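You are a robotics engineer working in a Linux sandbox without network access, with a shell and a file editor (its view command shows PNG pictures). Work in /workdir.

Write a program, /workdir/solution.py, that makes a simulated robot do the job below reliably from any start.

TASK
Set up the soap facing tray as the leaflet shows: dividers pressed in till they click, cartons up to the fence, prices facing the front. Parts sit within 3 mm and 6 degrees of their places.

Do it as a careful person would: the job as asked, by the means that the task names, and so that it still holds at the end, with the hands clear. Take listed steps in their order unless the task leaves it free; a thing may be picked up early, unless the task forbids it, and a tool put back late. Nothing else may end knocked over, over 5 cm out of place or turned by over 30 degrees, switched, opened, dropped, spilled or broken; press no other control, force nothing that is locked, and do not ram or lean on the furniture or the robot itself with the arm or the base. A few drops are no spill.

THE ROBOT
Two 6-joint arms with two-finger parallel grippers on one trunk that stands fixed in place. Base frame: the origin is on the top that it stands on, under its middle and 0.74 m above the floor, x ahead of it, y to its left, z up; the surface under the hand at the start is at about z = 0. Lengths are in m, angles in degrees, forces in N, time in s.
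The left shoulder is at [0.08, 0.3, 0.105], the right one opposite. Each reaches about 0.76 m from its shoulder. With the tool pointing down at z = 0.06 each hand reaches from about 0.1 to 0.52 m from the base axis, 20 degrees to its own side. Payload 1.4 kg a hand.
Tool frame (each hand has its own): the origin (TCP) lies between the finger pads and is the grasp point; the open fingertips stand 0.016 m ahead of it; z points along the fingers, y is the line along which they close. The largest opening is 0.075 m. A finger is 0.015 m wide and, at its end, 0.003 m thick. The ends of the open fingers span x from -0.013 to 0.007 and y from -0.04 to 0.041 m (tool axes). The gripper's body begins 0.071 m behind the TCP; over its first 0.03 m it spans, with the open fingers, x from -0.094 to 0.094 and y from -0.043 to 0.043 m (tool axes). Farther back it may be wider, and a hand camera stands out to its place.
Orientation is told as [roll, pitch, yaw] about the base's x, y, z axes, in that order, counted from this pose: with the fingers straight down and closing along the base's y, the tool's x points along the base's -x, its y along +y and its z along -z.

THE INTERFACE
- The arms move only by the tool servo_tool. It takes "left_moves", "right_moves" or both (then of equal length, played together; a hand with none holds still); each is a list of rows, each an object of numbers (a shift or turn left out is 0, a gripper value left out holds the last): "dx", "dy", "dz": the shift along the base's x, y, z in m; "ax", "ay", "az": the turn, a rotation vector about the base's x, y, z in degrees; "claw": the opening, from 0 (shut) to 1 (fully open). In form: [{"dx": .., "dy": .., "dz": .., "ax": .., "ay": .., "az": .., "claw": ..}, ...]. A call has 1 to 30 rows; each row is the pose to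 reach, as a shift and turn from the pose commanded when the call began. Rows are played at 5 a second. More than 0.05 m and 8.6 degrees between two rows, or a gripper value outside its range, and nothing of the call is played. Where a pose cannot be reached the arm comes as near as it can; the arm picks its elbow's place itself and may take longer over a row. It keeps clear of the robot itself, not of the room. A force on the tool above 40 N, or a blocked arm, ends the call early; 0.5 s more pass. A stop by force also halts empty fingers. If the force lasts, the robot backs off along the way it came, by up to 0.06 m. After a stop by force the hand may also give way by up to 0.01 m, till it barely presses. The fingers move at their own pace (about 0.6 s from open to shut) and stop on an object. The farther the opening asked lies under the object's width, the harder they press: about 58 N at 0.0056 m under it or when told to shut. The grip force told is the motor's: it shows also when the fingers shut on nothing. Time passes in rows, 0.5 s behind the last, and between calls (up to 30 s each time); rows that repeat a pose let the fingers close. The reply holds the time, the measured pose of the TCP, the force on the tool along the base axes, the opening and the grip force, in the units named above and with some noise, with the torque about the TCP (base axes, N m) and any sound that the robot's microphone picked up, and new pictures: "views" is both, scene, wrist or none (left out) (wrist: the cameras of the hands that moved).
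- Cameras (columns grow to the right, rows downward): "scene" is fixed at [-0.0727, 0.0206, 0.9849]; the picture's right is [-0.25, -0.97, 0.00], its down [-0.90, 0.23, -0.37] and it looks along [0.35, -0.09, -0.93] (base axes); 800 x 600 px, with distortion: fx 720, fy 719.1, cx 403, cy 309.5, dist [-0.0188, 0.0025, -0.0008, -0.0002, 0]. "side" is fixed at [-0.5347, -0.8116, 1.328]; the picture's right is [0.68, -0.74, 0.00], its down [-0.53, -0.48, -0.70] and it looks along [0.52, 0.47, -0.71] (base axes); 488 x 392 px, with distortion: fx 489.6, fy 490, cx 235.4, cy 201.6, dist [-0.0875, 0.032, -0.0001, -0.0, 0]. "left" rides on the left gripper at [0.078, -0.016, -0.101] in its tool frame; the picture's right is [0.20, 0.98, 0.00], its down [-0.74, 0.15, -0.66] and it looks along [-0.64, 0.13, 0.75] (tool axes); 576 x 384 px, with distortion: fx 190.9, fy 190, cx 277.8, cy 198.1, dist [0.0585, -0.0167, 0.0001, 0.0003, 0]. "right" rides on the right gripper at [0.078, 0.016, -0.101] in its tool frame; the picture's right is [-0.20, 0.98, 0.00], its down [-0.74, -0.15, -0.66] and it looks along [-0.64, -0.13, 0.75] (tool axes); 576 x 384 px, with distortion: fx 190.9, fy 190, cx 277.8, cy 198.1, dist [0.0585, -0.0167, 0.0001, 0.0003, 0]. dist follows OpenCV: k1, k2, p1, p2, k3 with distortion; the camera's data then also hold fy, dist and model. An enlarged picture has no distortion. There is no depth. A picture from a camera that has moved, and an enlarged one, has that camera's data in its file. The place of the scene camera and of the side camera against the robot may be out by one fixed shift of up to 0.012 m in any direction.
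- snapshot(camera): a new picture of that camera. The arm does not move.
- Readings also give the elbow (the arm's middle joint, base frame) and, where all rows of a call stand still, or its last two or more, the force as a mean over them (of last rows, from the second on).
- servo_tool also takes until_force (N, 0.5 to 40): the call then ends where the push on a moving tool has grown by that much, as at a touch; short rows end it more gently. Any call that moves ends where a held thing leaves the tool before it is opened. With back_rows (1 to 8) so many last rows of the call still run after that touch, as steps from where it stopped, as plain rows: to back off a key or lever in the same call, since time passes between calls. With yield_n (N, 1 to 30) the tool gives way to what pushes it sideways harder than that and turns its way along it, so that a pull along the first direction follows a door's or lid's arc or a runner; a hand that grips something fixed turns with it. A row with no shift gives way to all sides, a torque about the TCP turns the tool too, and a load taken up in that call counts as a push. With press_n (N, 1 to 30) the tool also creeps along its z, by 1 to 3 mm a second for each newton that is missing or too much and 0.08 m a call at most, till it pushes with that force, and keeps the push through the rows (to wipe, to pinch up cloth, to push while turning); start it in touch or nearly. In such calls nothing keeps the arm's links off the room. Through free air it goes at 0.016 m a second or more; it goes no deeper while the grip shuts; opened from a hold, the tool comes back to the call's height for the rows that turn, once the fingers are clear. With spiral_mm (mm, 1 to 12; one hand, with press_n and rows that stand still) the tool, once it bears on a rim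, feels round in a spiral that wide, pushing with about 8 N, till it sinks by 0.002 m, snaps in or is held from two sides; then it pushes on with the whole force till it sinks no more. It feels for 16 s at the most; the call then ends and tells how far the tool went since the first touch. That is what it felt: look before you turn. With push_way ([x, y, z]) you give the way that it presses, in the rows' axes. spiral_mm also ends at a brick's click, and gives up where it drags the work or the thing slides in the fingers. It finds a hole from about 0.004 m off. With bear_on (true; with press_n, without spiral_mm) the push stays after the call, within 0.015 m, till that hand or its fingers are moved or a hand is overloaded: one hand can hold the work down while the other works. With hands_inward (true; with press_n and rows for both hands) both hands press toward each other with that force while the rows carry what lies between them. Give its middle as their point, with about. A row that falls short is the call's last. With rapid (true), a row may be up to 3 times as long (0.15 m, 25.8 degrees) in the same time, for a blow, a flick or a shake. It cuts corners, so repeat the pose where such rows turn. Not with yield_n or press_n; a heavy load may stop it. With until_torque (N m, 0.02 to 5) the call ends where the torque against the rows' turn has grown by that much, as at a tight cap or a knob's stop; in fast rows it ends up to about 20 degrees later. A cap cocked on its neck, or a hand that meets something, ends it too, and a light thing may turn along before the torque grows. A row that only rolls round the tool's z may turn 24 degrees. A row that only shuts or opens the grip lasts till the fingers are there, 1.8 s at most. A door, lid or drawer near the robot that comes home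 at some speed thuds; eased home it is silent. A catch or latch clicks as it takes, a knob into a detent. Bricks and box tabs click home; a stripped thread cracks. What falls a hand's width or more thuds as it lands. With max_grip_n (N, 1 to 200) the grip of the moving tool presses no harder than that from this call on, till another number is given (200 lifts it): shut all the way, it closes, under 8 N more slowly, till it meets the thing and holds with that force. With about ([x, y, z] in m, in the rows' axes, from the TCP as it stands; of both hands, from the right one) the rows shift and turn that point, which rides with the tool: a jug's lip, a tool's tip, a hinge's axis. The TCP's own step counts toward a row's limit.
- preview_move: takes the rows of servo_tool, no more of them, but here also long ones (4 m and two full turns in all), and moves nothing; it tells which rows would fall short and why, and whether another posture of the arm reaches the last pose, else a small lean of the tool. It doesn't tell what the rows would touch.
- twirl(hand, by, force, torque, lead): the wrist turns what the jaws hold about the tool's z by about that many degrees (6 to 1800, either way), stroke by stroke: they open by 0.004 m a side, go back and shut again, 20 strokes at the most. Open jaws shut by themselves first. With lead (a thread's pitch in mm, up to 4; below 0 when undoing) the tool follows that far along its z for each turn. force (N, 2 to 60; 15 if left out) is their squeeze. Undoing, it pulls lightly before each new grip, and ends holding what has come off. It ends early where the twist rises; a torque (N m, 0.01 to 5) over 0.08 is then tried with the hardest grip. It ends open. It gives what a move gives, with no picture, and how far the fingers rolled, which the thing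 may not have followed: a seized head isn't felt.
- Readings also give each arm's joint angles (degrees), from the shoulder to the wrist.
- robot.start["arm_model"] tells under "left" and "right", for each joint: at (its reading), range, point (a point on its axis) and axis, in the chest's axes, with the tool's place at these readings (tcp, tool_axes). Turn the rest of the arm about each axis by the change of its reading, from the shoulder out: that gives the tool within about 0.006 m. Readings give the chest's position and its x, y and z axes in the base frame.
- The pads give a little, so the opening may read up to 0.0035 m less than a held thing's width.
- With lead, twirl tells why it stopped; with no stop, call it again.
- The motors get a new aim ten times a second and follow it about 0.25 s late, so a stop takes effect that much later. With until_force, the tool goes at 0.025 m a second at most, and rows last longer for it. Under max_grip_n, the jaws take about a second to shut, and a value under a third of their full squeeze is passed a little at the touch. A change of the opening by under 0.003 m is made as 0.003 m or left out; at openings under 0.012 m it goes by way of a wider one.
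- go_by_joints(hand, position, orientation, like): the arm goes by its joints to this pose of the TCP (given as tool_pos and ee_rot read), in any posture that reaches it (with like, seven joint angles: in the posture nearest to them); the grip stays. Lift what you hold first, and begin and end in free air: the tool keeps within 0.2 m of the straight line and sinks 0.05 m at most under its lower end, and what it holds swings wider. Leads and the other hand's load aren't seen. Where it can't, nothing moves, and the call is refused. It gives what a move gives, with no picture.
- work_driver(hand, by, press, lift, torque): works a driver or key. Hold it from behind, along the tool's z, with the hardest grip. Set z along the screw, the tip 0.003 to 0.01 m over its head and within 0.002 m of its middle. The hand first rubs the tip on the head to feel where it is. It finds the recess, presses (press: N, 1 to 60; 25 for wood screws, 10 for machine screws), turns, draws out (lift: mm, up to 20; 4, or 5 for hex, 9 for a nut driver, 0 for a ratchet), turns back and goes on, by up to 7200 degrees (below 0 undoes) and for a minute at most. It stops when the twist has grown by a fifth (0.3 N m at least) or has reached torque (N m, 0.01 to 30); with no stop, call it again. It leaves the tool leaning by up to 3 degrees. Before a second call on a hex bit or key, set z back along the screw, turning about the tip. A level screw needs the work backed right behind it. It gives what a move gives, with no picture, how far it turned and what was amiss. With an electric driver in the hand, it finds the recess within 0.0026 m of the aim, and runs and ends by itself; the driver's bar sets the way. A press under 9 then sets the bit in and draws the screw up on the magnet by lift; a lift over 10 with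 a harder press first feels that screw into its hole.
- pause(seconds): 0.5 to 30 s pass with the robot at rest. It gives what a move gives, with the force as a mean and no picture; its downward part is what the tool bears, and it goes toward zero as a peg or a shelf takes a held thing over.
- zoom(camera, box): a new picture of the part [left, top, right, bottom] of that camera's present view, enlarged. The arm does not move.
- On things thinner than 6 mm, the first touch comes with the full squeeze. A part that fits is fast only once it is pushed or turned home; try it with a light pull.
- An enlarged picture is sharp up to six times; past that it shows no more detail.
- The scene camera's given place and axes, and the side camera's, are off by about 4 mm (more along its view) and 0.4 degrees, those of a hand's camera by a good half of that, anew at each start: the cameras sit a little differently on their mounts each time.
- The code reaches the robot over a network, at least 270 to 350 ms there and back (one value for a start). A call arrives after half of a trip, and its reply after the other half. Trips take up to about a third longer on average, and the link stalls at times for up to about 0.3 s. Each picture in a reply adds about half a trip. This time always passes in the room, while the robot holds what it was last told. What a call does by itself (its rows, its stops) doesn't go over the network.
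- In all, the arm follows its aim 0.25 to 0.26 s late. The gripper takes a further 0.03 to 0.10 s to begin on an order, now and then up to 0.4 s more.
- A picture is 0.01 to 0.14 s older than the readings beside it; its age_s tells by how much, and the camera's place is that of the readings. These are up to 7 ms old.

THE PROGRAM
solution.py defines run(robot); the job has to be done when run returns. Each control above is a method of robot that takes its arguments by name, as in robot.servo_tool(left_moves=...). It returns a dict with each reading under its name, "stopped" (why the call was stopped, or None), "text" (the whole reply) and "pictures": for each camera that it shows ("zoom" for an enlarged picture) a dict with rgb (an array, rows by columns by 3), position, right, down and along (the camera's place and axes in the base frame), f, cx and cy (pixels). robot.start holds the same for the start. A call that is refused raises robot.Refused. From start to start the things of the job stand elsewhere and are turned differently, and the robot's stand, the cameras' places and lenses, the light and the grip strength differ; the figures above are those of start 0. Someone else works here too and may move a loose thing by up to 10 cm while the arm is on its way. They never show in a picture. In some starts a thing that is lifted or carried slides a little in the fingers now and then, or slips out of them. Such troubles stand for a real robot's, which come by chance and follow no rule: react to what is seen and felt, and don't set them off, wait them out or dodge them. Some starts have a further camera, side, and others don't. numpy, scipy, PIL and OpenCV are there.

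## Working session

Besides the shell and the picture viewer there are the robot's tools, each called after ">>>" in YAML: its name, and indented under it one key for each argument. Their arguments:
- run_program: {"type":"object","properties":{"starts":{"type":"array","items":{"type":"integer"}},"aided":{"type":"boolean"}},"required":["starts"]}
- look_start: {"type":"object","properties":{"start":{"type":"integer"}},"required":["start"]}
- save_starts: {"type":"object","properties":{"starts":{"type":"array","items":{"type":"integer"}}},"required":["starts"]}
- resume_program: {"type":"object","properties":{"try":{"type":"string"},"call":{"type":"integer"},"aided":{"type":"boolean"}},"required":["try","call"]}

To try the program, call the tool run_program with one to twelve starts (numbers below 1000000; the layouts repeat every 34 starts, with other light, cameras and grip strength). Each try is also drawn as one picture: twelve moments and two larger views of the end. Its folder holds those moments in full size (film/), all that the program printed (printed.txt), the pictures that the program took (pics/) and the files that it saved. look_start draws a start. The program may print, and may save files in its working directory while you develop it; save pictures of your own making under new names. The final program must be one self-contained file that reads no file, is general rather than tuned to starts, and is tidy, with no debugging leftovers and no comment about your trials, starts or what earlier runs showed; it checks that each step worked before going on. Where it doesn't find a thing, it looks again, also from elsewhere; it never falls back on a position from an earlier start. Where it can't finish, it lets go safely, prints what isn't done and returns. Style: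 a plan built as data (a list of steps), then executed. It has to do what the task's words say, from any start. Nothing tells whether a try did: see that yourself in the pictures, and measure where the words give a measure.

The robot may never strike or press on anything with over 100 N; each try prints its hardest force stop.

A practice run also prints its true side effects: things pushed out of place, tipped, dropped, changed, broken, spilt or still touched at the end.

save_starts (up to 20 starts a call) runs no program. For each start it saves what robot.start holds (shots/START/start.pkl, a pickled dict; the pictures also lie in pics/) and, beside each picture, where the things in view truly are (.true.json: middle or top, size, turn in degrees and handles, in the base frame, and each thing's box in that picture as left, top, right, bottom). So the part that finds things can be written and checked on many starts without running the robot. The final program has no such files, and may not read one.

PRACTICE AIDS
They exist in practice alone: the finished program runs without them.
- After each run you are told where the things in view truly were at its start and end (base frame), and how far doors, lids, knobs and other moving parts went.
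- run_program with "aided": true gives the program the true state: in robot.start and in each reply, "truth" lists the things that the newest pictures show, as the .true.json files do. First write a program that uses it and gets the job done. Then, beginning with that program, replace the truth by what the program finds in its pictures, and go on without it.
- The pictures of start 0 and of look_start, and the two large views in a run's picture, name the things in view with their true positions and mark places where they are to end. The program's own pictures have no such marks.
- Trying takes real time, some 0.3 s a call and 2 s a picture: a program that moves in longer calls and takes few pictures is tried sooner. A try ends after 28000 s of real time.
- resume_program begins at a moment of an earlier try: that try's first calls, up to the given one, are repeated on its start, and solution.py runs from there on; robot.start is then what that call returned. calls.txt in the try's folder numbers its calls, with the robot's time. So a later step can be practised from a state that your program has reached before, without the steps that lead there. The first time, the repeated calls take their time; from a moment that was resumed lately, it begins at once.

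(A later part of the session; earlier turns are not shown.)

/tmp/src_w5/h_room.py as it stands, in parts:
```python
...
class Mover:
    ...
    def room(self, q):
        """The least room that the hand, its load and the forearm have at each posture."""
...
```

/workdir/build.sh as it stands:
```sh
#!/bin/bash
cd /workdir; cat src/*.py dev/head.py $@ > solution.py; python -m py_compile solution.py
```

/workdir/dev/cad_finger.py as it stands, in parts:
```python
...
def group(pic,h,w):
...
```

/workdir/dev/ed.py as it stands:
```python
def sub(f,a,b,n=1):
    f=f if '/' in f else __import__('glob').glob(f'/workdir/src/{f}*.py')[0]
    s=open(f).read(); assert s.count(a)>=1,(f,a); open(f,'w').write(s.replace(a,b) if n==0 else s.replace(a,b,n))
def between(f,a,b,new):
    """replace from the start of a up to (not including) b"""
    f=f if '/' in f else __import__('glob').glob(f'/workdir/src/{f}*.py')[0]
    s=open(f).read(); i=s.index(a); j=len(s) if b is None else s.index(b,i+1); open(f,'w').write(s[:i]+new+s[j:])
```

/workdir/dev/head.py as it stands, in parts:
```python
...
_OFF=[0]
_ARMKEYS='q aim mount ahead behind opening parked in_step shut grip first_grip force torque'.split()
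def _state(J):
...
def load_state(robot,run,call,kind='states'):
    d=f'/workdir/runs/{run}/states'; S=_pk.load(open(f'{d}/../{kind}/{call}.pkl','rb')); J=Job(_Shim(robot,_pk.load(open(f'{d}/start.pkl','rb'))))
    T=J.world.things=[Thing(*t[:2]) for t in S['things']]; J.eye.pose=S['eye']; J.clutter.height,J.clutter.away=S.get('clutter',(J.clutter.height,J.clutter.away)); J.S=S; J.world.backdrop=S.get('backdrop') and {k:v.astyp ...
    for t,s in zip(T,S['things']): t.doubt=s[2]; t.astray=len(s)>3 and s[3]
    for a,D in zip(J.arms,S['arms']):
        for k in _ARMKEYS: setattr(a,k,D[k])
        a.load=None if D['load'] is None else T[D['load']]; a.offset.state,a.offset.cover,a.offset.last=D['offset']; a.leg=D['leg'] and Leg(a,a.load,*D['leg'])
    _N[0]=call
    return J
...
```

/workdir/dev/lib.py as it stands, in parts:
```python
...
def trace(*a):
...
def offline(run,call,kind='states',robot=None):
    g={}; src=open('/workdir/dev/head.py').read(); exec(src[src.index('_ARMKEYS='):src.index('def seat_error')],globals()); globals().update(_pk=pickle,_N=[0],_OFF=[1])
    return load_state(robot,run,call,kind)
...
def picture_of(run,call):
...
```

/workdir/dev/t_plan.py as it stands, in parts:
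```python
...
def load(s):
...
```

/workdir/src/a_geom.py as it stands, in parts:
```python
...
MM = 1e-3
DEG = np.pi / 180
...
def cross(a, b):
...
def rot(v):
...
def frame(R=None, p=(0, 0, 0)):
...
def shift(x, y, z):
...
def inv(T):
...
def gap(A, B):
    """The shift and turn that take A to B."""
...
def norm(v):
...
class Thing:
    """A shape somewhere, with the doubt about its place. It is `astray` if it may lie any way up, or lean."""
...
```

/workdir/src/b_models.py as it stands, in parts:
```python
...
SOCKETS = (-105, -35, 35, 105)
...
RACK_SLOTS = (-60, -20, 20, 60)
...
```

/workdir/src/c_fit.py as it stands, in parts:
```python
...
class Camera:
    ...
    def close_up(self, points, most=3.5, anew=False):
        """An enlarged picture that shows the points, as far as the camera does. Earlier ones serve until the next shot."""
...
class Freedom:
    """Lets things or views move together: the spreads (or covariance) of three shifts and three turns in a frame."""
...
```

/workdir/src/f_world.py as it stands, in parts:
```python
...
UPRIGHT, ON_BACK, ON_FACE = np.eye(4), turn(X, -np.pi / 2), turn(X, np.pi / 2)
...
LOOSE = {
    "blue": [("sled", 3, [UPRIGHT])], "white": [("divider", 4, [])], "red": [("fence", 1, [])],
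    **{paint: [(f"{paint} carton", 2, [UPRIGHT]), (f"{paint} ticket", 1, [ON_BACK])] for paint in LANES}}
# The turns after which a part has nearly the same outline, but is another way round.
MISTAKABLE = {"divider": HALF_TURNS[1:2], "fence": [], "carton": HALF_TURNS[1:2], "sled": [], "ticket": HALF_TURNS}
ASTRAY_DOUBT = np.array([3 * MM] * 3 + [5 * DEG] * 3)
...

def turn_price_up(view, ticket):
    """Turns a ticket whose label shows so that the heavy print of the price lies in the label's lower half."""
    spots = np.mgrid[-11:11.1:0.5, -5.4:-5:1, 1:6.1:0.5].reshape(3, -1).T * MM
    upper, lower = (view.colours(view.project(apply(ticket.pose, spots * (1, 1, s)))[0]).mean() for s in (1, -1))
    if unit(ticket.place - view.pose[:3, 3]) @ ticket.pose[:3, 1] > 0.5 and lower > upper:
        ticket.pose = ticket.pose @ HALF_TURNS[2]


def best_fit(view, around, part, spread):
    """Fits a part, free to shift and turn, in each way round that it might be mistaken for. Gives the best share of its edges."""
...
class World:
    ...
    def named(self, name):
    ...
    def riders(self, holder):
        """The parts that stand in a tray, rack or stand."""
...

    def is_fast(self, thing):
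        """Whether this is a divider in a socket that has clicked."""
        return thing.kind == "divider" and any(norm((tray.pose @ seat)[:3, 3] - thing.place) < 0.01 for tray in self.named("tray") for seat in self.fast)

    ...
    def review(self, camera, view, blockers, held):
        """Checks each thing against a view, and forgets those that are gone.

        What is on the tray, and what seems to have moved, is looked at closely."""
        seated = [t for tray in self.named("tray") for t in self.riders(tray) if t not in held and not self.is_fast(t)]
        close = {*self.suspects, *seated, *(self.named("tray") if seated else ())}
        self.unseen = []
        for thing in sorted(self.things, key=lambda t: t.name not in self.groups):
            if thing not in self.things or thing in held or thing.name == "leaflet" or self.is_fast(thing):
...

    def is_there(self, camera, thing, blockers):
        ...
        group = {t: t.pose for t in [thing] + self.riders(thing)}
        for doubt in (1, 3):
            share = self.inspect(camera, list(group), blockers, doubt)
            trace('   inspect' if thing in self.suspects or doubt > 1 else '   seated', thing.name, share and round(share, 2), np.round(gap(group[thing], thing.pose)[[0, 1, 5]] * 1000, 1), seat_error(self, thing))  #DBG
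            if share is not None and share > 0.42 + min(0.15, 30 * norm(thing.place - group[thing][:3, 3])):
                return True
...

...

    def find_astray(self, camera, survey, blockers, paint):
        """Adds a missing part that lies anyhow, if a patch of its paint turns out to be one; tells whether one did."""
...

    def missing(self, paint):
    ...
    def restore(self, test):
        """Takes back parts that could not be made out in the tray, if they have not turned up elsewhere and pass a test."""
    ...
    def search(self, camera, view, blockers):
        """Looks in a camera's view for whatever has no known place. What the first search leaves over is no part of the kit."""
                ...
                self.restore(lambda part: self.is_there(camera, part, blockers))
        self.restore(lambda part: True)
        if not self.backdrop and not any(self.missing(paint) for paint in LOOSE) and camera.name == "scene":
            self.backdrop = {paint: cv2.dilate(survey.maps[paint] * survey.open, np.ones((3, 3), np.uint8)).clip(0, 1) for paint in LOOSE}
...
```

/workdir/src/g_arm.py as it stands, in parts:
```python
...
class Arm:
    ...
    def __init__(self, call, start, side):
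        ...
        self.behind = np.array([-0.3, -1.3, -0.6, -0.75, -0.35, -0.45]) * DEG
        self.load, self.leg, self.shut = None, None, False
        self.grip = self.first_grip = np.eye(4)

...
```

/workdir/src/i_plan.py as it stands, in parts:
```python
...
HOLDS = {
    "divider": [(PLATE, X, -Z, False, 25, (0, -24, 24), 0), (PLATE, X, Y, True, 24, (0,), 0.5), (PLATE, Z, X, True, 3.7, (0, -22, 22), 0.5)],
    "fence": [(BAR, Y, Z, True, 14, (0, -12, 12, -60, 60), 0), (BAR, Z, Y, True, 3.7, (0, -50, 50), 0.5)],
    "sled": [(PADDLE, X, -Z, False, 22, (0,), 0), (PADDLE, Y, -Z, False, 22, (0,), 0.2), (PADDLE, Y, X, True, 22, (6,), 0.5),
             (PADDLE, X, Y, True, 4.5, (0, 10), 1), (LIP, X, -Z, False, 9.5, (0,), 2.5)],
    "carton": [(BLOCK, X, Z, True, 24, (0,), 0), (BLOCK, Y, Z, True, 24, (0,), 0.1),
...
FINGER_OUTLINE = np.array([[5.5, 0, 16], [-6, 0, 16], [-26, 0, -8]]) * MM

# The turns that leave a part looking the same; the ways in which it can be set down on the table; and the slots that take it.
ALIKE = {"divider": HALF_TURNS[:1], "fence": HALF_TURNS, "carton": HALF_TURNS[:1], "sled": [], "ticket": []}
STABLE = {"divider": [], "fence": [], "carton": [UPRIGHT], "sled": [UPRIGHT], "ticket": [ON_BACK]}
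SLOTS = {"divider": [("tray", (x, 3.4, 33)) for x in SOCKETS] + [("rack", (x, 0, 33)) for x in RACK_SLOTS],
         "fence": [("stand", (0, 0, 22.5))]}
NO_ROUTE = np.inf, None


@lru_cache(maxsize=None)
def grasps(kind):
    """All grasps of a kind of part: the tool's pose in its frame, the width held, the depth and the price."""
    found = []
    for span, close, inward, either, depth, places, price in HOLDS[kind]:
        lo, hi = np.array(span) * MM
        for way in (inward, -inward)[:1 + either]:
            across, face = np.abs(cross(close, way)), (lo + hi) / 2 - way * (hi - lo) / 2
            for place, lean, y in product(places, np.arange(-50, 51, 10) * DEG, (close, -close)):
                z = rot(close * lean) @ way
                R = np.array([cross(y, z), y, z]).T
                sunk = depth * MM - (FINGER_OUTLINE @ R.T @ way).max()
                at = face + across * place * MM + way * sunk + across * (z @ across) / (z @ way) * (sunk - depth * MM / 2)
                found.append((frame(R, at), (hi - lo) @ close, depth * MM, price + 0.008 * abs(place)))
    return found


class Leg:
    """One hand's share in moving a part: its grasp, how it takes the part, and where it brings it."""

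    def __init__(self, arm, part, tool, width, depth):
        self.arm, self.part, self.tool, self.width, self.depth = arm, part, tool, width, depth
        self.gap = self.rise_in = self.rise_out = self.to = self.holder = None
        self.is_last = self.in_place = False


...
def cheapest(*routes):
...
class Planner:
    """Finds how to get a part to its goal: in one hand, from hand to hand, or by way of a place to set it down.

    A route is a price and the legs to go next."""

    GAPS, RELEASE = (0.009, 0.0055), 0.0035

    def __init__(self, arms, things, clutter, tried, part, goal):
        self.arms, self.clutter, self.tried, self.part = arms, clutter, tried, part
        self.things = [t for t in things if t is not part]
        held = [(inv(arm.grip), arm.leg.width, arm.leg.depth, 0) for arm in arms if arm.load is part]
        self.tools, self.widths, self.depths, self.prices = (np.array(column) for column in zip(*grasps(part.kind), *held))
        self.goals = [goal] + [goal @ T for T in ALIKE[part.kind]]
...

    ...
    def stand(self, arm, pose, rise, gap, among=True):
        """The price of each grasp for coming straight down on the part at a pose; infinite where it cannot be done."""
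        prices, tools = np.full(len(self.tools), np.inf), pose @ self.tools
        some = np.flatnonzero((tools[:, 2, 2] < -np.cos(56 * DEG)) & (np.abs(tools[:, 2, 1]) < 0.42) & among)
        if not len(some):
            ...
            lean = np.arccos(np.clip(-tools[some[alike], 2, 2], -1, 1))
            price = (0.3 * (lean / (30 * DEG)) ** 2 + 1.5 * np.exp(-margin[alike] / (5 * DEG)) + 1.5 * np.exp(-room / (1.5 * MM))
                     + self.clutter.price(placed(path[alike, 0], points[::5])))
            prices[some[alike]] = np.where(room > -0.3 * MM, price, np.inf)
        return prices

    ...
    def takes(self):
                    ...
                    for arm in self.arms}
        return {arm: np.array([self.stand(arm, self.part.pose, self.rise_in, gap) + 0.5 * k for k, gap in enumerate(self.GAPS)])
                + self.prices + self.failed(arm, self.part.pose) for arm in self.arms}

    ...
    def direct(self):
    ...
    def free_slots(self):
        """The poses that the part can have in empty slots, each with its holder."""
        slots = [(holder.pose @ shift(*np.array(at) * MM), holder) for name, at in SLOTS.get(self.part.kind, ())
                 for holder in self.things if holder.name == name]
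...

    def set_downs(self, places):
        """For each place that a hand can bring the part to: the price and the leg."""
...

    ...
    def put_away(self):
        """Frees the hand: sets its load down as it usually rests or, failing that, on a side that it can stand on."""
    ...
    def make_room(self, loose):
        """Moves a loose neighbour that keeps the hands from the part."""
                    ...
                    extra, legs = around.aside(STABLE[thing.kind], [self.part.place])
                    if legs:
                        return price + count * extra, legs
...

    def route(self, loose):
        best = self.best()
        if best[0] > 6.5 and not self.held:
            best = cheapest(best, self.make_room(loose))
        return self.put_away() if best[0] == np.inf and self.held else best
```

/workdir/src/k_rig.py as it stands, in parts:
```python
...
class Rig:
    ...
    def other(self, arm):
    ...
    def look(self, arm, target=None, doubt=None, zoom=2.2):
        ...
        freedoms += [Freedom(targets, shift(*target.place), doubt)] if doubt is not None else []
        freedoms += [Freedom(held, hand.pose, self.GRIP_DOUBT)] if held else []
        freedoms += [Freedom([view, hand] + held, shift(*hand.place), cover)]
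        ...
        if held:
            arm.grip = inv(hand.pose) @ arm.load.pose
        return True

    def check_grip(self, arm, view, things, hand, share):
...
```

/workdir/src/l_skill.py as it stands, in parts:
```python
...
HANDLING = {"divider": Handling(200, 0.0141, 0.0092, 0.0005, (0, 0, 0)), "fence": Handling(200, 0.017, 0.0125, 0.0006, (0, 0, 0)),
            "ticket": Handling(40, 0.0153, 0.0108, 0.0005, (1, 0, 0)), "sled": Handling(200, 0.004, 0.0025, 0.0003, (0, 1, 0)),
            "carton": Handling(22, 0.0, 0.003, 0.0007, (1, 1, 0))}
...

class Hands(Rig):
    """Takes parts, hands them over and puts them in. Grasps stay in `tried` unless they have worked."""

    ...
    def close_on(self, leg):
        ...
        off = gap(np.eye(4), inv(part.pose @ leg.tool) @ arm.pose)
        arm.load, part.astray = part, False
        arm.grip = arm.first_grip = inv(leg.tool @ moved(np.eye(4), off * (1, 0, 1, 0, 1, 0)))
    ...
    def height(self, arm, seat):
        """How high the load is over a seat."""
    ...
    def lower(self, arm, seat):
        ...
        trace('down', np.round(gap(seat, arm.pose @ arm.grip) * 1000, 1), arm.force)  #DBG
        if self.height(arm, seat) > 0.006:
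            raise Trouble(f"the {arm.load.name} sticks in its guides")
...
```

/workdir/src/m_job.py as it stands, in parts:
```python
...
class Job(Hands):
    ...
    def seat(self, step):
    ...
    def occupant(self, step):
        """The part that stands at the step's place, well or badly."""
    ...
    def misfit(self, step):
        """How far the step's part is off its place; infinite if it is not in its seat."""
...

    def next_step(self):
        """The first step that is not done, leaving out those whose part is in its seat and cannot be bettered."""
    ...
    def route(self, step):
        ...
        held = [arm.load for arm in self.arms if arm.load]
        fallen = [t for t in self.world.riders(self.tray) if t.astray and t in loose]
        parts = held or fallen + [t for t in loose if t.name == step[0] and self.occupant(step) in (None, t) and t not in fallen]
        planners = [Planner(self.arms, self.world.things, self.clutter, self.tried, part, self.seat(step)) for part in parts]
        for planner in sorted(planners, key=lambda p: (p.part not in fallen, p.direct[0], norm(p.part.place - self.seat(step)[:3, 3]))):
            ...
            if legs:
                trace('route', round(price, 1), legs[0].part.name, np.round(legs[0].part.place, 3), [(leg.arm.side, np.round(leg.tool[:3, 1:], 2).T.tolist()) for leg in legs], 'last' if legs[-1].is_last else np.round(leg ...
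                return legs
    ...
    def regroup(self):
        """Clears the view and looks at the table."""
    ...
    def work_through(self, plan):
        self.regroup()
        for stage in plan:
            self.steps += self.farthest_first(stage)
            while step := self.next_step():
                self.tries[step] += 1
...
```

```bash
cd /workdir; cat > dev/t_seated.py <<'E'
import re,sys,glob,numpy as np,collections
np.set_printoptions(precision=1,suppress=True,linewidth=200)
for pat in sys.argv[1:]:
  for d in sorted(glob.glob(f'/workdir/runs/{pat}*')):
    S=collections.defaultdict(list)
    for l in open(d+'/trace.txt'):
        m=re.search(r'seated (.*?) ([\d.]+) \[.*true \[(.*?)\] tilt (\d+) est-true \[(.*?)\]',l)
        if m:
            t,e=(np.array(m[k].split(),float) for k in(3,5)); S[m[1].split()[-1]].append(np.r_[e,float(m[2]),t])
    for k,v in S.items():
        v=np.array(v); print(d[-10:],k,len(v),'err mean',v[:,:2].mean(0),'min',v[:,:2].min(0),'max',v[:,:2].max(0),'share',np.round(np.percentile(v[:,3],[0,10,50]),2)*100)
E
python dev/t_seated.py 016 017; for r in 016_start8 016_start7; do grep -B12 dropped runs/$r/trace.txt | grep -E 'look.*est-true' | sed -E 's/.* (div|sle|fen|tic|car):([0-9.]+)\/[0-9]+ hand.*tilt ([0-9]+) est-true/\1 \2 \3/' | tr '\n' ';'; echo; done
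```

```text
016_start7 sled 83 err mean [-0.1  0.1] min [-0.8 -0.5] max [0.4 1. ] share [59. 62. 68.]
016_start7 fence 13 err mean [-0.7  0.2] min [-1.1 -0.2] max [-0.1  0.6] share [43. 47. 77.]
016_start7 ticket 58 err mean [-0.1  0.4] min [-0.8 -0.6] max [0.3 1.6] share [58. 61. 90.]
016_start7 carton 33 err mean [ 0.1 -0.1] min [ -0.2 -15.6] max [0.3 1. ] share [35. 66. 78.]
016_start8 sled 51 err mean [0.3 0.8] min [-0.2  0.4] max [0.8 1.3] share [45. 52. 68.]
016_start8 fence 15 err mean [0.3 0.9] min [-0.1 -0. ] max [0.6 1.1] share [69. 69. 79.]
016_start8 ticket 37 err mean [0.  0.2] min [-0.5 -0.2] max [0.6 0.8] share [65. 66. 77.]
016_start8 carton 27 err mean [0.1 0.4] min [-0.7 -0.1] max [0.5 1. ] share [73. 76. 93.]
017_start1 sled 1 err mean [-1.9 -0.4] min [-1.9 -0.4] max [-1.9 -0.4] share [89. 89. 89.]
017_start1 fence 8 err mean [20.8 -0.1] min [20.8 -0.3] max [20.8  0.2] share [47. 49. 60.]
017_start1 ticket 5 err mean [ 0.6 -0.1] min [ 0.5 -0.2] max [ 0.6 -0. ] share [75. 77. 81.]
017_start1 carton 2 err mean [ 1.  -1.2] min [ 0.9 -1.3] max [ 1.1 -1.2] share [100. 100. 100.]
017_start3 sled 13 err mean [-4.9  0.6] min [-4.9  0.6] max [-4.8  0.7] share [68. 68. 69.]
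017_start3 carton 2 err mean [ 0.1 -0.3] min [ 0.1 -0.4] max [ 0.1 -0.3] share [82. 82. 82.]
div 0.56 1 [ 0.4  0.9 -0.2];div 0.56 1 [-0.2  0.  -0.4];sle 0.75 0 [-0.3  2.2 -1.2];sle 0.67 1 [ 0.1  1.9 -0.4];sle 0.50 6 [0.4 3.  3.4];sle 0.79 4 [0.2 2.7 1.8];sle 0.79 4 [0.1 2.  1.5];sle 0.79 4 [-0.   1.9  1.7];sle 0.84 4 [0.5 2.4 1.2];sle 0.84 3 [-0.   2.4  1.2];sle 0.88 1 [-0.2  1.3  1.3];sle 0.83 1 [-0.4  1.2  2.1];sle 0.90 1 [-0.1  1.3  2.2];sle 0.89 2 [0.4 0.8 1.7];fen 0.81 1 [0.3 1.8 0. ];fen 0.85 0 [ 0.2  0.9 -1. ];tic 0.42 49 [ 2.   3.3 -0.8];tic 0.55 2 [ 2.9  1.6 -2.5];tic 0.36 2 [-0.4  0.8  0.2];tic 0.55 2 [-0.7  0.6  0.2];tic 0.53 0 [-0.6  0.2  0.6];tic 0.53 1 [-0.3  0.4  0.1];tic 0.44 60 [0.3 1.5 0.7];tic 0.60 1 [-2.1  1.1  0.6];tic 0.65 1 [-0.5  1.3 -0.6];tic 0.62 1 [-0.6  0.7 -0.3];tic 0.61 1 [-0.7  0.6 -0.4];tic 0.62 1 [-0.4  1.  -0.7];tic 0.59 12 [-3.5  0.7  1.4];tic 0.73 10 [-3.3  1.2  2.2];tic 0.62 9 [-2.6  1.2  1.8];tic 0.62 9 [-3.6  0.9  2.5];tic 0.51 3 [-3.6  1.1  1. ];tic 0.65 9 [-3.5  1.1  0.8];tic 0.66 8 [-3.4  1.6  0.3];car 0.39 0 [0.4 1.  0.4];car 0.41 0 [0.4 1.1 0.3];car 0.70 1 [ 0.1 -1.  -0.6];car 0.44 2 [-0.3 -0.5 -0. ];car 0.84 1 [0.8 0.7 0.2];car 0.92 1 [-0.2  1.5  0.1];
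div 0.70 0 [-0.1 -0.  -0.9];div 0.54 1 [ 0.  -1.  -1.3];div 0.51 1 [-0.1  1.1  1.8];div 0.62 1 [0.6 0.1 2.2];div 0.67 2 [0.5 1.1 2.2];div 0.70 1 [0.8 0.4 2.7];div 0.70 2 [0.1 1.  1.6];div 0.51 2 [0.1 0.7 2.2];div 0.58 1 [1.1 0.1 2.6];div 0.62 2 [0.2 0.6 1.7];div 0.60 2 [0.1 0.6 1.8];sle 0.84 1 [-1.2  0.2 -0.5];sle 0.66 2 [-1.5 -2.4 -1.1];sle 0.70 2 [-1.5 -2.4 -1.1];sle 0.83 2 [-0.9 -2.2 -0.3];fen 0.96 1 [ 0.1  0.4 -1.5];fen 0.69 1 [ 0.5 -0.  -1.3];tic 0.68 1 [ 1.5 -0.  -2.3];tic 0.65 0 [ 0.6  0.6 -1.1];tic 0.57 1 [-1.2  0.   0.2];car 0.50 0 [-0.6  0.1 -1.7];car 0.45 0 [-0.3  0.1 -1.9];car 0.50 0 [-1.1 -6.2  0.1];
```

```bash
cd /workdir; awk -F'[][]' '$2>=301 && $2<=374' runs/017_start1/trace.txt | grep -v -e trim -e 'astray white' -e flips | cut -c1-230; python - <<'E'
import pickle,glob,os
for f in sorted(glob.glob('/workdir/runs/017_start1/cases/*.truth'),key=lambda f:int(os.path.basename(f)[:-6])):
    n=int(os.path.basename(f)[:-6])
    if 298<n<372: print(n,[(t['centre'],t['yaw'],t['tilt']) for t in pickle.load(open(f,'rb')) if 'fence' in t['name']],end='; ')
E
```

```text
[301] astray red (356, 410) 0.48 [5117, 4728, 4602, 3761] [(0.8, 'fence', [496.0, -28.0, 20.0], [0.0, 1.0, -0.0]), (0.66, 'fence', [496.0, -28.0, 19.0], [-0.0, 1.0, 0.2]), (0.05, 'fence', [431.0, 9.0, 315.0], [0.4, 0.9, 0.0])]
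[301] ===== ('fence', (0, -49.4, 27.5)) 2 473
[301] route 3.4 fence [ 0.496 -0.028  0.02 ] [('left', [[0.0, 0.0, 1.0], [-0.5, -0.87, 0.0], [0.01, 0.01, 0.0]]), ('right', [[-0.0, -1.0, -0.0], [0.17, 0.0, 0.98], [-0.06, 0.0, -0.02]])] last 
[304] look l OK sta:0.91/194 car:0.75/48 fen:0.97/147 hand [ 1.1  2.  -0.3  0.   0.1  0.3] part [ 0.3 -1.3  0.6  1.  -1.4 -0.1]  true [ -0.5 113.4  20. ] tilt 90 est-true [2.4 0.2 0.9]
[305] look l OK sta:0.93/200 car:0.78/64 fen:0.97/148 hand [-0.2 -0.  -0.2  0.1 -0.  -0. ] part [ 0.5 -0.6  0.4  0.5 -0.3 -0.1]  true [ -0.5 113.4  20. ] tilt 90 est-true [4.1 0.8 1.1]
[305] made out True [  1.4  -3.8   0.7  31.3 -16.9  -1.5]
[307] look l OK sta:0.78/260 car:0.64/28 fen:0.88/146 hand [ 0.1  0.1  0.5  0.  -0.   0. ] part [-0.1  0.1 -0.9 -1.2 -0.2  0. ]  true [ -0.5 113.4  20. ] tilt 90 est-true [4.6 0.7 1.1]
[309] at grasp [-0.7 -1.1  1.3 -1.   0.2 -1.8]
[311] closed 0.0238 0.025
[315]    slip? 0.7 0.72 [-0.1  0.  -0.3  0.  -0.1  0. ]
[315] look l OK tra:0.82/1033 car:1.00/60 rai:0.62/364 car:0.94/21 fen:0.70/113 hand [ 1.   1.3 -0.6  0.2 -0.3  0. ] grip [ 0.5  0.2  0.6  0.1 -1.8  0.1]  true [ -30.5 -166.2  135. ] tilt 124 est-true [4.9 3.6 1.1]
[318] look r OK tra:0.92/901 rai:0.84/199 div:0.72/104 div:0.54/45 fen:0.71/121 hand [ 1.4  1.9 -1.   0.1  0.   0.4] part [ 0.7 -0.1 -0.2  0.1  0.7  0. ]  true [ -30.6 -167.2  135. ] tilt 124 est-true [5.1 4.7 0.6]
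[323] look r OK tra:0.89/939 rai:0.91/124 div:0.73/114 div:0.54/51 fen:0.64/128 hand [ 0.3  1.3  0.4  0.  -0.   0.4] part [ 0.6  0.2 -0.3  0.5 -0.8  0.1]  true [ -30.6 -167.2  135. ] tilt 124 est-true [ 4.8  5.1 -0. ]
[325] closed 0.0031 0.004
[328]    slip? 0.64 0.64 [ 1.2 -0.1  0.6  0.1 -1.  -0.3]
[328] look r OK tra:0.87/972 rai:0.81/148 div:0.71/123 div:0.33/35 fen:0.64/133 hand [ 1.5  0.3  0.2  0.1 -0.  -0. ] grip [ 0.1 -0.3 -0.   0.1 -0.2 -0.1]  true [ -30.6 -167.2  134. ] tilt 125 est-true [5.5 5.1 0.4]
[332]    slip? 0.65 0.63 [-0.4 -0.  -2.2 -0.1 -3.1 -0. ]
[332] look r OK car:0.69/71 div:0.71/46 div:0.00/0 rai:0.75/346 tra:0.90/1325 fen:0.65/119 hand [ 3.7  2.5 -0.8  0.1 -0.5  0.2] grip [-0.1 -0.3 -0.3 -0.2  0.2 -0.2]  true [ -9.5 -46.4 121. ] tilt 179 est-true [ 8.7  0.1 -0.7]
[334] descent (0, 0.024) [-1.1  0.9  1.2  2.9  3.2  2.3] [0.9 0.1 1.7]
[335]    slip? 0.68 0.72 [-1.8  0.  -1.  -0.1 -1.4 -0. ]
[335] look r OK div:0.00/9 div:0.00/0 rai:0.65/226 sta:0.94/280 tra:0.86/1153 fen:0.68/109 hand [ 1.2 -0.6  0.  -0.  -0.1 -0.1] grip [ 0.2 -0.5 -0.5 -0.1 -0.1 -0. ]  true [ -8.8 -50.5  54. ] tilt 180 est-true [ 9.   0.4 -1.1]
[340] dropped 0 0.6 [ 0.4  3.5 16.   1.6 11.6  4.9] [-3.1 -1.2  1.7]
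[343] down [ 1.9  6.6  9.1 27.9 -0.5  3.2] [-1.7 -1.8  6.6]
[343] TROUBLE the fence sticks in its guides
[348]    seated tray 0.86 [-0.   0.  -0.3] 
[348]    review stand 0.46 189 [-4.5  0.2]
[349]    seated stand 0.9 [-5.4 -0.9 18. ] 
[349]    review rail 0.49 189 [-1.8 -0.4]
[349]    seated divider 0.71 [ 0.   0.  -1.6] 
[349] ===== ('fence', (0, -49.4, 27.5)) 3 545
[349] route 1.3 fence [ 0.315 -0.469  0.27 ] [('right', [[0.0, -1.0, 0.0], [0.17, 0.0, 0.98], [-0.06, -0.0, -0.01]])] last 
[351]    slip? 0.62 0.64 [-0.3 -0.1 -2.2 -0.1 -4.1 -0.1]
[351] look r OK div:0.84/45 div:0.00/0 rai:0.75/350 sta:0.79/300 tra:0.90/1330 fen:0.62/118 hand [ 2.7 -0.5 -0.5  0.1 -0.2 -0.3] grip [-0.  -0.3 -0.2 -0.2 -0.  -0. ]  true [ -8.5 -46.5 122. ] tilt 179 est-true [ 9.1 -0.7 -2.4]
[353] descent (0, 0.024) [-1.6  0.2 -0.5  0.7  0.2 -0.5] [ 0.3 -0.7  1.2]
[354]    slip? 0.7 0.75 [-0.5 -0.  -1.  -0.1 -2.1 -0.1]
[354] look r OK div:0.00/9 rai:0.61/211 div:0.00/0 sta:0.93/283 tra:0.88/1169 fen:0.70/108 hand [ 1.7  0.1 -0.1  0.  -0.   0. ] grip [-0.2 -0.5 -0.4 -0.  -0.2  0.1]  true [ -8.8 -50.5  54. ] tilt 179 est-true [ 8.3  0.  -2.4]
[361] dropped 0 0.34 [ 0.5  2.1 13.  -0.6 15.4 -0.2] [-4.4 -2.   0.5]
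[364] down [ 1.1 12.8  6.  54.2 14.2  3.5] [-5.  -2.1  1.7]
[367] RESULT fence False [0. 0. 0. 0. 0. 0.]
[372]    seated tray 0.83 [ 0.1 -0.   1.2] 
[372]    review rail 0.49 189 [-2.  -0.1]
[372]    seated divider 0.72 [ 0.   0.  -1.6] 
[372]    seated fence 0.68 [-0.4 -0.  10.3]  true [-20.8 -49.6  34. ] tilt 174 est-true [20.8 -0.2 -6.5]
[374]    seated tray 0.85 [ 0.   0.  -0.5] 
[374]    review rail 0.47 189 [-2.  -0.1]
[374]    seated divider 0.69 [-0.1 -0.1  3.5] 
[374]    seated fence 0.67 [-0.   0.   0.7]  true [-20.8 -49.6  34. ] tilt 174 est-true [20.8 -0.3 -6.5]
[374] ===== ('yellow ticket', (70, -49.4, 40)) 1 578
[374] route 2.2 yellow ticket [0.183 0.09  0.005] [('left', [[1.0, 0.0, 0.0], [0.0, 1.0, 0.0], [0.0, -0.01, -0.01]]), ('right', [[-0.0, -1.0, -0.0], [-0.17, 0.0, -0.98], [0.0, 0.0, 0.02]])] last 
299 [([0.502, -0.024, 0.02], -72.0, 90)]; 300 [([0.502, -0.024, 0.02], -72.0, 90)]; 301 [([0.502, -0.024, 0.02], -72.0, 90)]; 302 [([0.502, -0.024, 0.02], -72.0, 90)]; 303 [([0.502, -0.024, 0.02], -72.0, 90)]; 304 [([0.502, -0.024, 0.02], -72.0, 90)]; 305 [([0.502, -0.024, 0.02], -72.0, 90)]; 306 [([0.502, -0.024, 0.02], -72.0, 90)]; 307 [([0.502, -0.024, 0.02], -72.0, 90)]; 308 [([0.502, -0.024, 0.02], -72.0, 90)]; 309 [([0.502, -0.024, 0.02], -72.0, 90)]; 310 [([0.502, -0.024, 0.02], -72.0, 90)]; 311 [([0.501, -0.025, 0.02], -72.0, 90)]; 312 [([0.499, -0.024, 0.051], -72.0, 90)]; 313 [([0.498, -0.023, 0.112], -72.0, 87)]; 314 [([0.221, -0.015, 0.135], -46.0, 124)]; 315 [([0.221, -0.015, 0.135], -46.0, 124)]; 316 [([0.22, -0.015, 0.135], -46.0, 124)]; 317 [([0.22, -0.015, 0.135], -46.0, 124)]; 318 [([0.22, -0.015, 0.135], -46.0, 124)]; 319 [([0.22, -0.015, 0.135], -46.0, 124)]; 320 [([0.22, -0.015, 0.135], -46.0, 124)]; 321 [([0.22, -0.015, 0.135], -46.0,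 124)]; 322 [([0.22, -0.015, 0.135], -46.0, 124)]; 323 [([0.22, -0.015, 0.135], -46.0, 124)]; 324 [([0.22, -0.015, 0.135], -46.0, 124)]; 325 [([0.22, -0.015, 0.134], -46.0, 124)]; 326 [([0.22, -0.015, 0.134], -46.0, 125)]; 327 [([0.22, -0.015, 0.134], -46.0, 125)]; 328 [([0.22, -0.015, 0.134], -46.0, 125)]; 329 [([0.22, -0.015, 0.133], -46.0, 126)]; 330 [([0.22, -0.015, 0.133], -46.0, 126)]; 331 [([0.342, -0.027, 0.121], -86.0, 179)]; 332 [([0.342, -0.027, 0.121], -86.0, 179)]; 333 [([0.34, -0.029, 0.076], -86.0, 179)]; 334 [([0.338, -0.028, 0.054], -86.0, 180)]; 335 [([0.338, -0.028, 0.054], -86.0, 180)]; 336 [([0.343, -0.026, 0.053], -86.0, 178)]; 337 [([0.338, -0.029, 0.052], -86.0, 179)]; 338 [([0.339, -0.027, 0.053], -86.0, 179)]; 339 [([0.34, -0.027, 0.053], -86.0, 179)]; 340 [([0.339, -0.024, 0.045], -85.0, 179)]; 341 [([0.339, -0.019, 0.04], -85.0, 177)]; 342 [([0.341, -0.022, 0.04], -86.0, 177)]; 343 [([0.341, -0.021, 0.04], -85.0, 177)]; 344 [([0.342, -0.021, 0.079], -86.0, 177)]; 345 [([0.343, -0.02, 0.124], -86.0, 177)]; 346 [([0.329, -0.467, 0.275], 145.0, 156)]; 347 [([0.329, -0.467, 0.275], 145.0, 156)]; 348 [([0.329, -0.467, 0.275], 145.0, 156)]; 349 [([0.329, -0.467, 0.275], 145.0, 156)]; 350 [([0.342, -0.028, 0.122], -86.0, 179)]; 351 [([0.342, -0.028, 0.122], -86.0, 179)]; 352 [([0.341, -0.027, 0.082], -86.0, 179)]; 353 [([0.338, -0.028, 0.054], -86.0, 179)]; 354 [([0.338, -0.028, 0.054], -86.0, 179)]; 355 [([0.339, -0.028, 0.054], -86.0, 179)]; 356 [([0.339, -0.027, 0.054], -85.0, 179)]; 357 [([0.34, -0.027, 0.054], -85.0, 179)]; 358 [([0.34, -0.028, 0.054], -85.0, 179)]; 359 [([0.341, -0.026, 0.054], -85.0, 179)]; 360 [([0.34, -0.027, 0.054], -85.0, 179)]; 361 [([0.338, -0.025, 0.043], -85.0, 179)]; 362 [([0.339, -0.018, 0.04], -85.0, 177)]; 363 [([0.339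, -0.019, 0.038], -85.0, 177)]; 364 [([0.339, -0.015, 0.037], -85.0, 176)]; 365 [([0.338, -0.015, 0.037], -85.0, 176)]; 366 [([0.338, -0.016, 0.034], -85.0, 174)]; 367 [([0.338, -0.016, 0.034], -85.0, 174)]; 368 [([0.338, -0.016, 0.034], -85.0, 174)]; 369 [([0.338, -0.016, 0.034], -85.0, 174)]; 370 [([0.338, -0.016, 0.034], -85.0, 174)]; 371 [([0.338, -0.016, 0.034], -85.0, 174)]; 
```

```bash
cd /workdir; python dev/mont.py v/a.png 3 0.7 runs/017_start1/looks/{0305,0315,0323,0332,0335}.jpg $(ls runs/016_start8/looks/*.jpg | grep -E "$(grep -E 'look.*fen:[0-9./]+ hand.*grip' runs/016_start8/trace.txt | tail -1 | sed -E 's/^\[([0-9]+).*/\1/')"); grep -h ' down ' runs/01[456]*/trace.txt | sed -E 's/^\[[0-9]+\] down //; s/\] \[.*/]/' | python -c "
import sys,numpy as np
v=np.array([l.strip('[]\n').split() for l in sys.stdin],float); np.set_printoptions(precision=1,suppress=True); print(len(v)); print(np.percentile(v,[0,5,50,95,100],axis=0))"
```

```text
55
[[ -2.2  -1.9  -2.7 -14.  -11.5  -7.7]
 [ -1.1  -1.4  -1.8  -8.7  -8.7  -5.5]
 [ -0.2   0.   -0.1   1.2   0.6  -0.4]
 [  0.9   1.1   7.1  15.1  15.4   3.3]
 [  1.2   1.5   9.5  32.5  23.7   6.5]]
```

View /workdir/v/a.png

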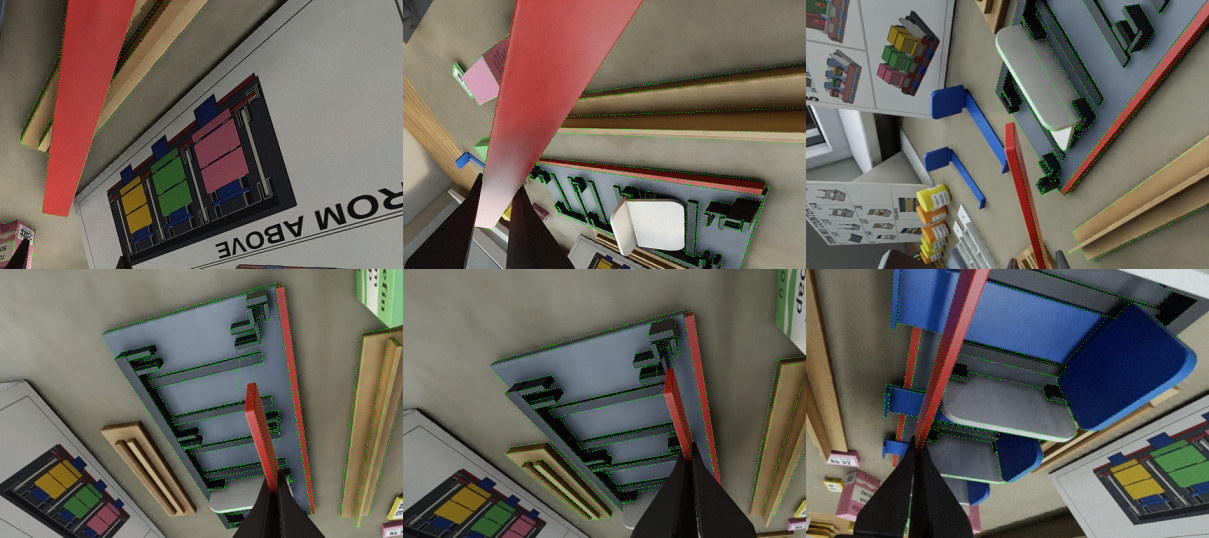

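```bash
cd /workdir; export OMP_NUM_THREADS=1; python - <<'E'
import sys; sys.path.insert(0,'dev')
from ed import *
# slots
sub('i_','''SLOTS = {"divider": [("tray", (x, 3.4, 33)) for x in SOCKETS] + [("rack", (x, 0, 33)) for x in RACK_SLOTS],
         "fence": [("stand", (0, 0, 22.5))]}
''','')
sub('i_',"# The turns that leave a part looking the same; the ways in which it can be set down on the table; and the slots that take it.","# The turns that leave a part looking the same, and the ways in which it can be set down on the table.")
sub('f_',"""# The turns after which""",'''# The slots that take a part: the holder, and the part's middle there (mm).
SLOTS = {"divider": [("tray", (x, 3.4, 33)) for x in SOCKETS] + [("rack", (x, 0, 33)) for x in RACK_SLOTS],
         "fence": [("stand", (0, 0, 22.5))]}
# The turns after which''')
sub('f_',"def turn_price_up(",'''def empty_slots(name, things):
    """The poses that a part can have in empty slots, each with its holder."""
    slots = [(holder.pose @ shift(*np.array(at) * MM), holder) for owner, at in SLOTS.get(name, ()) for holder in things if holder.name == owner]
    return [(pose, holder) for pose, holder in slots if all(norm(t.place - pose[:3, 3]) > 0.015 for t in things if t.name == name)]


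def turn_price_up(''')
between('i_','''        slots = [(holder.pose''','''    def set_downs''','''        slots = empty_slots(self.part.name, self.things + [self.part, Thing(self.part.name, self.goals[0])])
        return [(pose @ T, holder) for pose, holder in slots for T in [UPRIGHT] + ALIKE[self.part.kind]]

''')
sub('f_',"    def find_astray(",'''    def find_slotted(self, camera, blockers, name):
        """Adds a missing part if it has fallen into a slot; tells whether it has."""
        for pose, holder in empty_slots(name, self.things):
            part = Thing(name, pose)
            share = best_fit(camera.close_up(holder.corners), self.things + blockers, part, 0.6 * ASTRAY_DOUBT)
            trace('slot', holder.name, round(share, 2), np.round(gap(pose, part.pose) * 1000, 1))  #DBG
            if share > 0.6 and norm(part.place - pose[:3, 3]) < 0.012:
                part.astray = True
                self.things.append(part)
                return True
        return False

    def find_astray(''')
sub('f_',"""        self.restore(lambda part: True)
""","""        for name in (name for paint in LOOSE for name, _ in self.missing(paint) if all(part.name != name for part in self.unseen)):
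            self.find_slotted(camera, blockers, name)
        self.restore(lambda part: True)
""")
sub('f_',"""        for doubt in (1, 3):
""","""        least = 0.25 if thing.kind in ("sled", "fence") and not thing.astray and thing in self.seated() else 0.42
        for doubt in (1, 3):
""")
sub('f_',"share > 0.42 + min(0.15, 30 * norm(thing.place - group[thing][:3, 3])):","share > min(0.57, least + 40 * norm(thing.place - group[thing][:3, 3])):")
sub('f_',"""    def is_fast(self""",'''    def seated(self):
        return [t for tray in self.named("tray") for t in self.riders(tray)]

    def is_fast(self''')
sub('f_',"""[t for tray in self.named("tray") for t in self.riders(tray) if t not in held and""","[t for t in self.seated() if t not in held and")
sub('m_',"self.world.riders(self.tray) if t.astray","self.world.seated() if t.astray")
# eager planner
between('i_',"@lru_cache(maxsize=None)\ndef grasps","class Leg:",'''@lru_cache(maxsize=None)
def grasps(kind, eager):
    """All grasps of a kind of part: the tool's pose in its frame, the width held, the depth and the price.

    Eager ones also lie all along the part, and reach less deep."""
    found = []
    for span, close, inward, either, deep, usual, price in HOLDS[kind]:
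        lo, hi = np.array(span) * MM
        across = np.abs(cross(close, inward))
        spare = (hi - lo) @ across / 2 / MM - 8
        holds = [(deep, place, price + 0.008 * abs(place)) for place in usual]
        holds += [(depth, place, price + 1 + 0.008 * abs(place)) for depth in {deep, min(deep, 9)} if eager
                  for place in np.linspace(-spare, spare, 2 * min(4, round(spare / 13)) + 1) * (spare > 6.5)]
        for way, (depth, place, cost), lean, y in product((inward, -inward)[:1 + either], holds, np.arange(-50, 51, 10) * DEG, (close, -close)):
            z = rot(close * lean) @ way
            R = np.array([cross(y, z), y, z]).T
            sunk = depth * MM - (FINGER_OUTLINE @ R.T @ way).max()
            at = (lo + hi) / 2 + way * (sunk - (hi - lo) / 2) + across * (place * MM + (z @ across) / (z @ way) * (sunk - depth * MM / 2))
            found.append((frame(R, at), (hi - lo) @ close, depth * MM, cost))
    return found


''')
sub('i_',"""    A route is a price and the legs to go next.\"\"\"

    GAPS, RELEASE = (0.009, 0.0055), 0.0035

    def __init__(self, arms, things, clutter, tried, part, goal):
        self.arms, self.clutter, self.tried, self.part = arms, clutter, tried, part
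""","""    A route is a price and the legs to go next. An eager planner also takes a part where there is hardly room for that.\"\"\"

    GAPS, RELEASE = (0.009, 0.0055, 0.0028), 0.0035

    def __init__(self, arms, things, clutter, tried, part, goal, eager=False):
        self.arms, self.clutter, self.tried, self.part, self.eager = arms, clutter, tried, part, eager
""")
sub('i_',"zip(*grasps(part.kind), *held)","zip(*grasps(part.kind, eager), *held)")
sub('i_',"""        prices, tools = np.full(len(self.tools), np.inf), pose @ self.tools
        some = np.flatnonzero((tools[:, 2, 2] < -np.cos(56 * DEG)) & (np.abs(tools[:, 2, 1]) < 0.42) & among)""","""        prices, tools, eager = np.full(len(self.tools), np.inf), pose @ self.tools, self.eager and pose is self.part.pose
        some = np.flatnonzero((tools[:, 2, 2] < -np.cos(56 * DEG)) & (np.abs(tools[:, 2, 1]) < (0.75 if eager else 0.42)) & among)""")
sub('i_',"1.5 * np.exp(-room / (1.5 * MM))\n","1.5 * np.exp(-room.clip(0) / (1.5 * MM)) - room.clip(max=0) / MM\n")
sub('i_',"np.where(room > -0.3 * MM, price, np.inf)","np.where(room > (-2.5 if eager else -0.3) * MM, price, np.inf)")
sub('i_',"for k, gap in enumerate(self.GAPS)])","for k, gap in enumerate(self.GAPS[:2 + self.eager])])")
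sub('i_',"""        best = self.best()
        if best[0] > 6.5 and not self.held:
            best = cheapest(best, self.make_room(loose))
""","""        best = self.best()
        if best[0] > 6.5 and not self.held and not self.eager:
            best = cheapest(best, self.make_room(loose))
""")
between('m_',"        planners = [Planner","            if legs:",'''        planners = [Planner(self.arms, self.world.things, self.clutter, self.tried, part, self.seat(step), eager) for part in parts for eager in (False, True)]
        for planner in sorted(planners, key=lambda p: (p.part not in fallen, p.eager, p.eager or p.direct[0], norm(p.part.place - self.seat(step)[:3, 3]))):
            price, legs = planner.route(loose) if planner.part.name == step[0] else planner.put_away()
''')
sub('m_',"'in place' * legs[0].in_place)","'in place' * legs[0].in_place, 'EAGER' * planner.eager)")
# seating checks
sub('l_',"if self.height(arm, seat) > 0.006:","if self.height(arm, seat) > 0.006 or off_guides(arm.load.kind, arm.pose @ arm.grip, seat) > 0.004:")
sub('l_',"class Hands(Rig):",'''def off_guides(kind, pose, seat):
    """How far a part seems to be off its seat, on the level, in the ways that the seat holds it."""
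    return norm((inv(seat) @ pose)[:2, 3] * np.subtract(1, HANDLING[kind].loose[:2]))


class Hands(Rig):''')
sub('m_',"""    def next_step(self):""",'''    def check_seating(self, step):
        """A part that has just been put in, but does not show where its guides would hold it, must be sitting on them."""
        part = self.occupant(step) if self.misfit(step) < np.inf and not self.done.get(step) else None
        if part and not self.world.is_fast(part) and off_guides(part.kind, part.pose, self.seat(step)) > 2.6 * MM:
            trace('ON GUIDES', part.name, off_guides(part.kind, part.pose, self.seat(step)))  #DBG
            part.astray, part.doubt = True, 3 * MM

    def next_step(self):''')
sub('m_',"""                self.regroup()

    def finish""","""                self.regroup()
                self.check_seating(step)

    def finish""")
# unsure grips
sub('g_',"self.load, self.leg, self.shut = None, None, False","self.load, self.leg, self.shut, self.unsure = None, None, False, False")
sub('l_',"arm.load, part.astray = part, False","arm.load, arm.unsure, part.astray = part, part.astray or self.other(arm).unsure and self.other(arm).load is part, False")
sub('k_',"Freedom(held, hand.pose, self.GRIP_DOUBT)]","Freedom(held, hand.pose, self.SLIP_DOUBT if arm.unsure else self.GRIP_DOUBT)]")
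sub('k_',"""            arm.grip = inv(hand.pose) @ arm.load.pose
        return True""","""            arm.grip = inv(hand.pose) @ arm.load.pose
            arm.first_grip = arm.grip if arm.unsure else arm.first_grip
        return True""")
sub('/workdir/dev/head.py',"in_step shut grip","in_step shut unsure grip")
sub('/workdir/dev/head.py',"setattr(a,k,D[k])","setattr(a,k,D.get(k,False))")
E
./build.sh; cd dev; python t_survey.py '017_start3 35 48 divider,0.252,0.159' 2>&1 | grep -v -e flips | cut -c1-200; cat > t_route.py <<'E'
from fake import *
run,call,*step=sys.argv[1].split(); J=offline(run,int(call),robot=Replay); step=J.next_step(); print(step)
t0=time.time()
try: J.route(step)
except Trouble as t: print(t)
print(round(time.time()-t0),'s')
E
python t_route.py '017_start3 192'; python t_route.py '017_start1 50'; python t_route.py '017_start1 85'
```

```text
Traceback (most recent call last):
  File "/workdir/dev/t_survey.py", line 3, in <module>
    run,state,call,*lost=sys.argv[1].split(); R=Replay(run,int(call)); J=offline(run,int(state),robot=R)
                                                ~~~~~~^^^^^^^^^^^^^^^
  File "/workdir/dev/fake.py", line 24, in __init__
    s.scene=picture_of(run,call); s.zooms=0
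            ~~~~~~~~~~^^^^^^^^^^
  File "/workdir/dev/lib.py", line 38, in picture_of
    f=files[calls.index(call)]; P=json.load(open(f)); P['rgb']=cv2.imread(f[:-4]+'png')[...,::-1].copy(); return P
            ~~~~~~~~~~~^^^^^^
ValueError: 48 is not in list
('fence', (0, -49.4, 27.5))
route 4.9 fence [ 0.48 -0.    0.01] [('left', [[-0.0, -0.0, -1.0], [0.5, -0.87, 0.0], [-0.12, 0.01, 0.0]]), ('right', [[0.0, 1.0, 0.0], [0.0, 0.0, -1.0], [0.0, 0.0, 0.01]])] last  EAGER
2 s
('divider', (-35, 3.4, 33))
route 6.4 divider [0.38 0.02 0.02] [('left', [[0.0, 0.0, 1.0], [-0.98, -0.17, 0.0], [0.02, 0.0, 0.0]]), ('right', [[1.0, 0.0, 0.0], [0.0, -0.34, -0.94], [0.0, -0.02, 0.01]])] last  EAGER
2 s
('sled', (-70, -21, 37))
route 6.7 divider [0.38 0.02 0.02] [('left', [[0.0, 0.0, 1.0], [-0.87, 0.5, 0.0], [0.01, -0.01, 0.0]])] [0.33 0.15 0.  ]  EAGER
3 s
```

```bash
cd /workdir; export OMP_NUM_THREADS=1; python - <<'E'
import sys; sys.path.insert(0,'dev')
from ed import *
sub('k_',"""            arm.first_grip = arm.grip if arm.unsure else arm.first_grip
""","")
sub('/workdir/dev/fake.py',"        s.scene=picture_of(run,call); s.zooms=0","        call=min(k for k in L if k>=call and 'snapshot' in L[k][:20]); s.scene=picture_of(run,call); s.zooms=0")
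E
./build.sh; cd dev; python t_survey.py '017_start3 35 48 divider,0.252,0.159' 2>&1 | grep -v -e flips | cut -c1-200;
```

```text
astray white (39, 175) 0.1 [] []
astray white (47, 359) 0.09 [] []
astray white (101, 341) 0.08 [] []
slot tray 0.29 [ -0.2  -2.8  -0.3  45.    6.6 -15.5]
slot tray 0.24 [ -0.   -1.1  -0.1  13.7   0.7 -12. ]
slot tray 0.24 [  0.3   1.4   0.  -11.2   5.9   9. ]
slot tray 0.18 [    1.4     2.4     0.1  -224.9 -3096.6   126.2]
slot rack 0.85 [-0.4  0.3  0.1 -2.  -9.7 -9. ]
1.6 s 2 zooms
divider [0.25 0.16 0.03] [0.01 0.01 1.  ]
```

```bash
cd /workdir; ./build.sh; cp -r src /tmp/src_w6a
```

```text
(no output)
```

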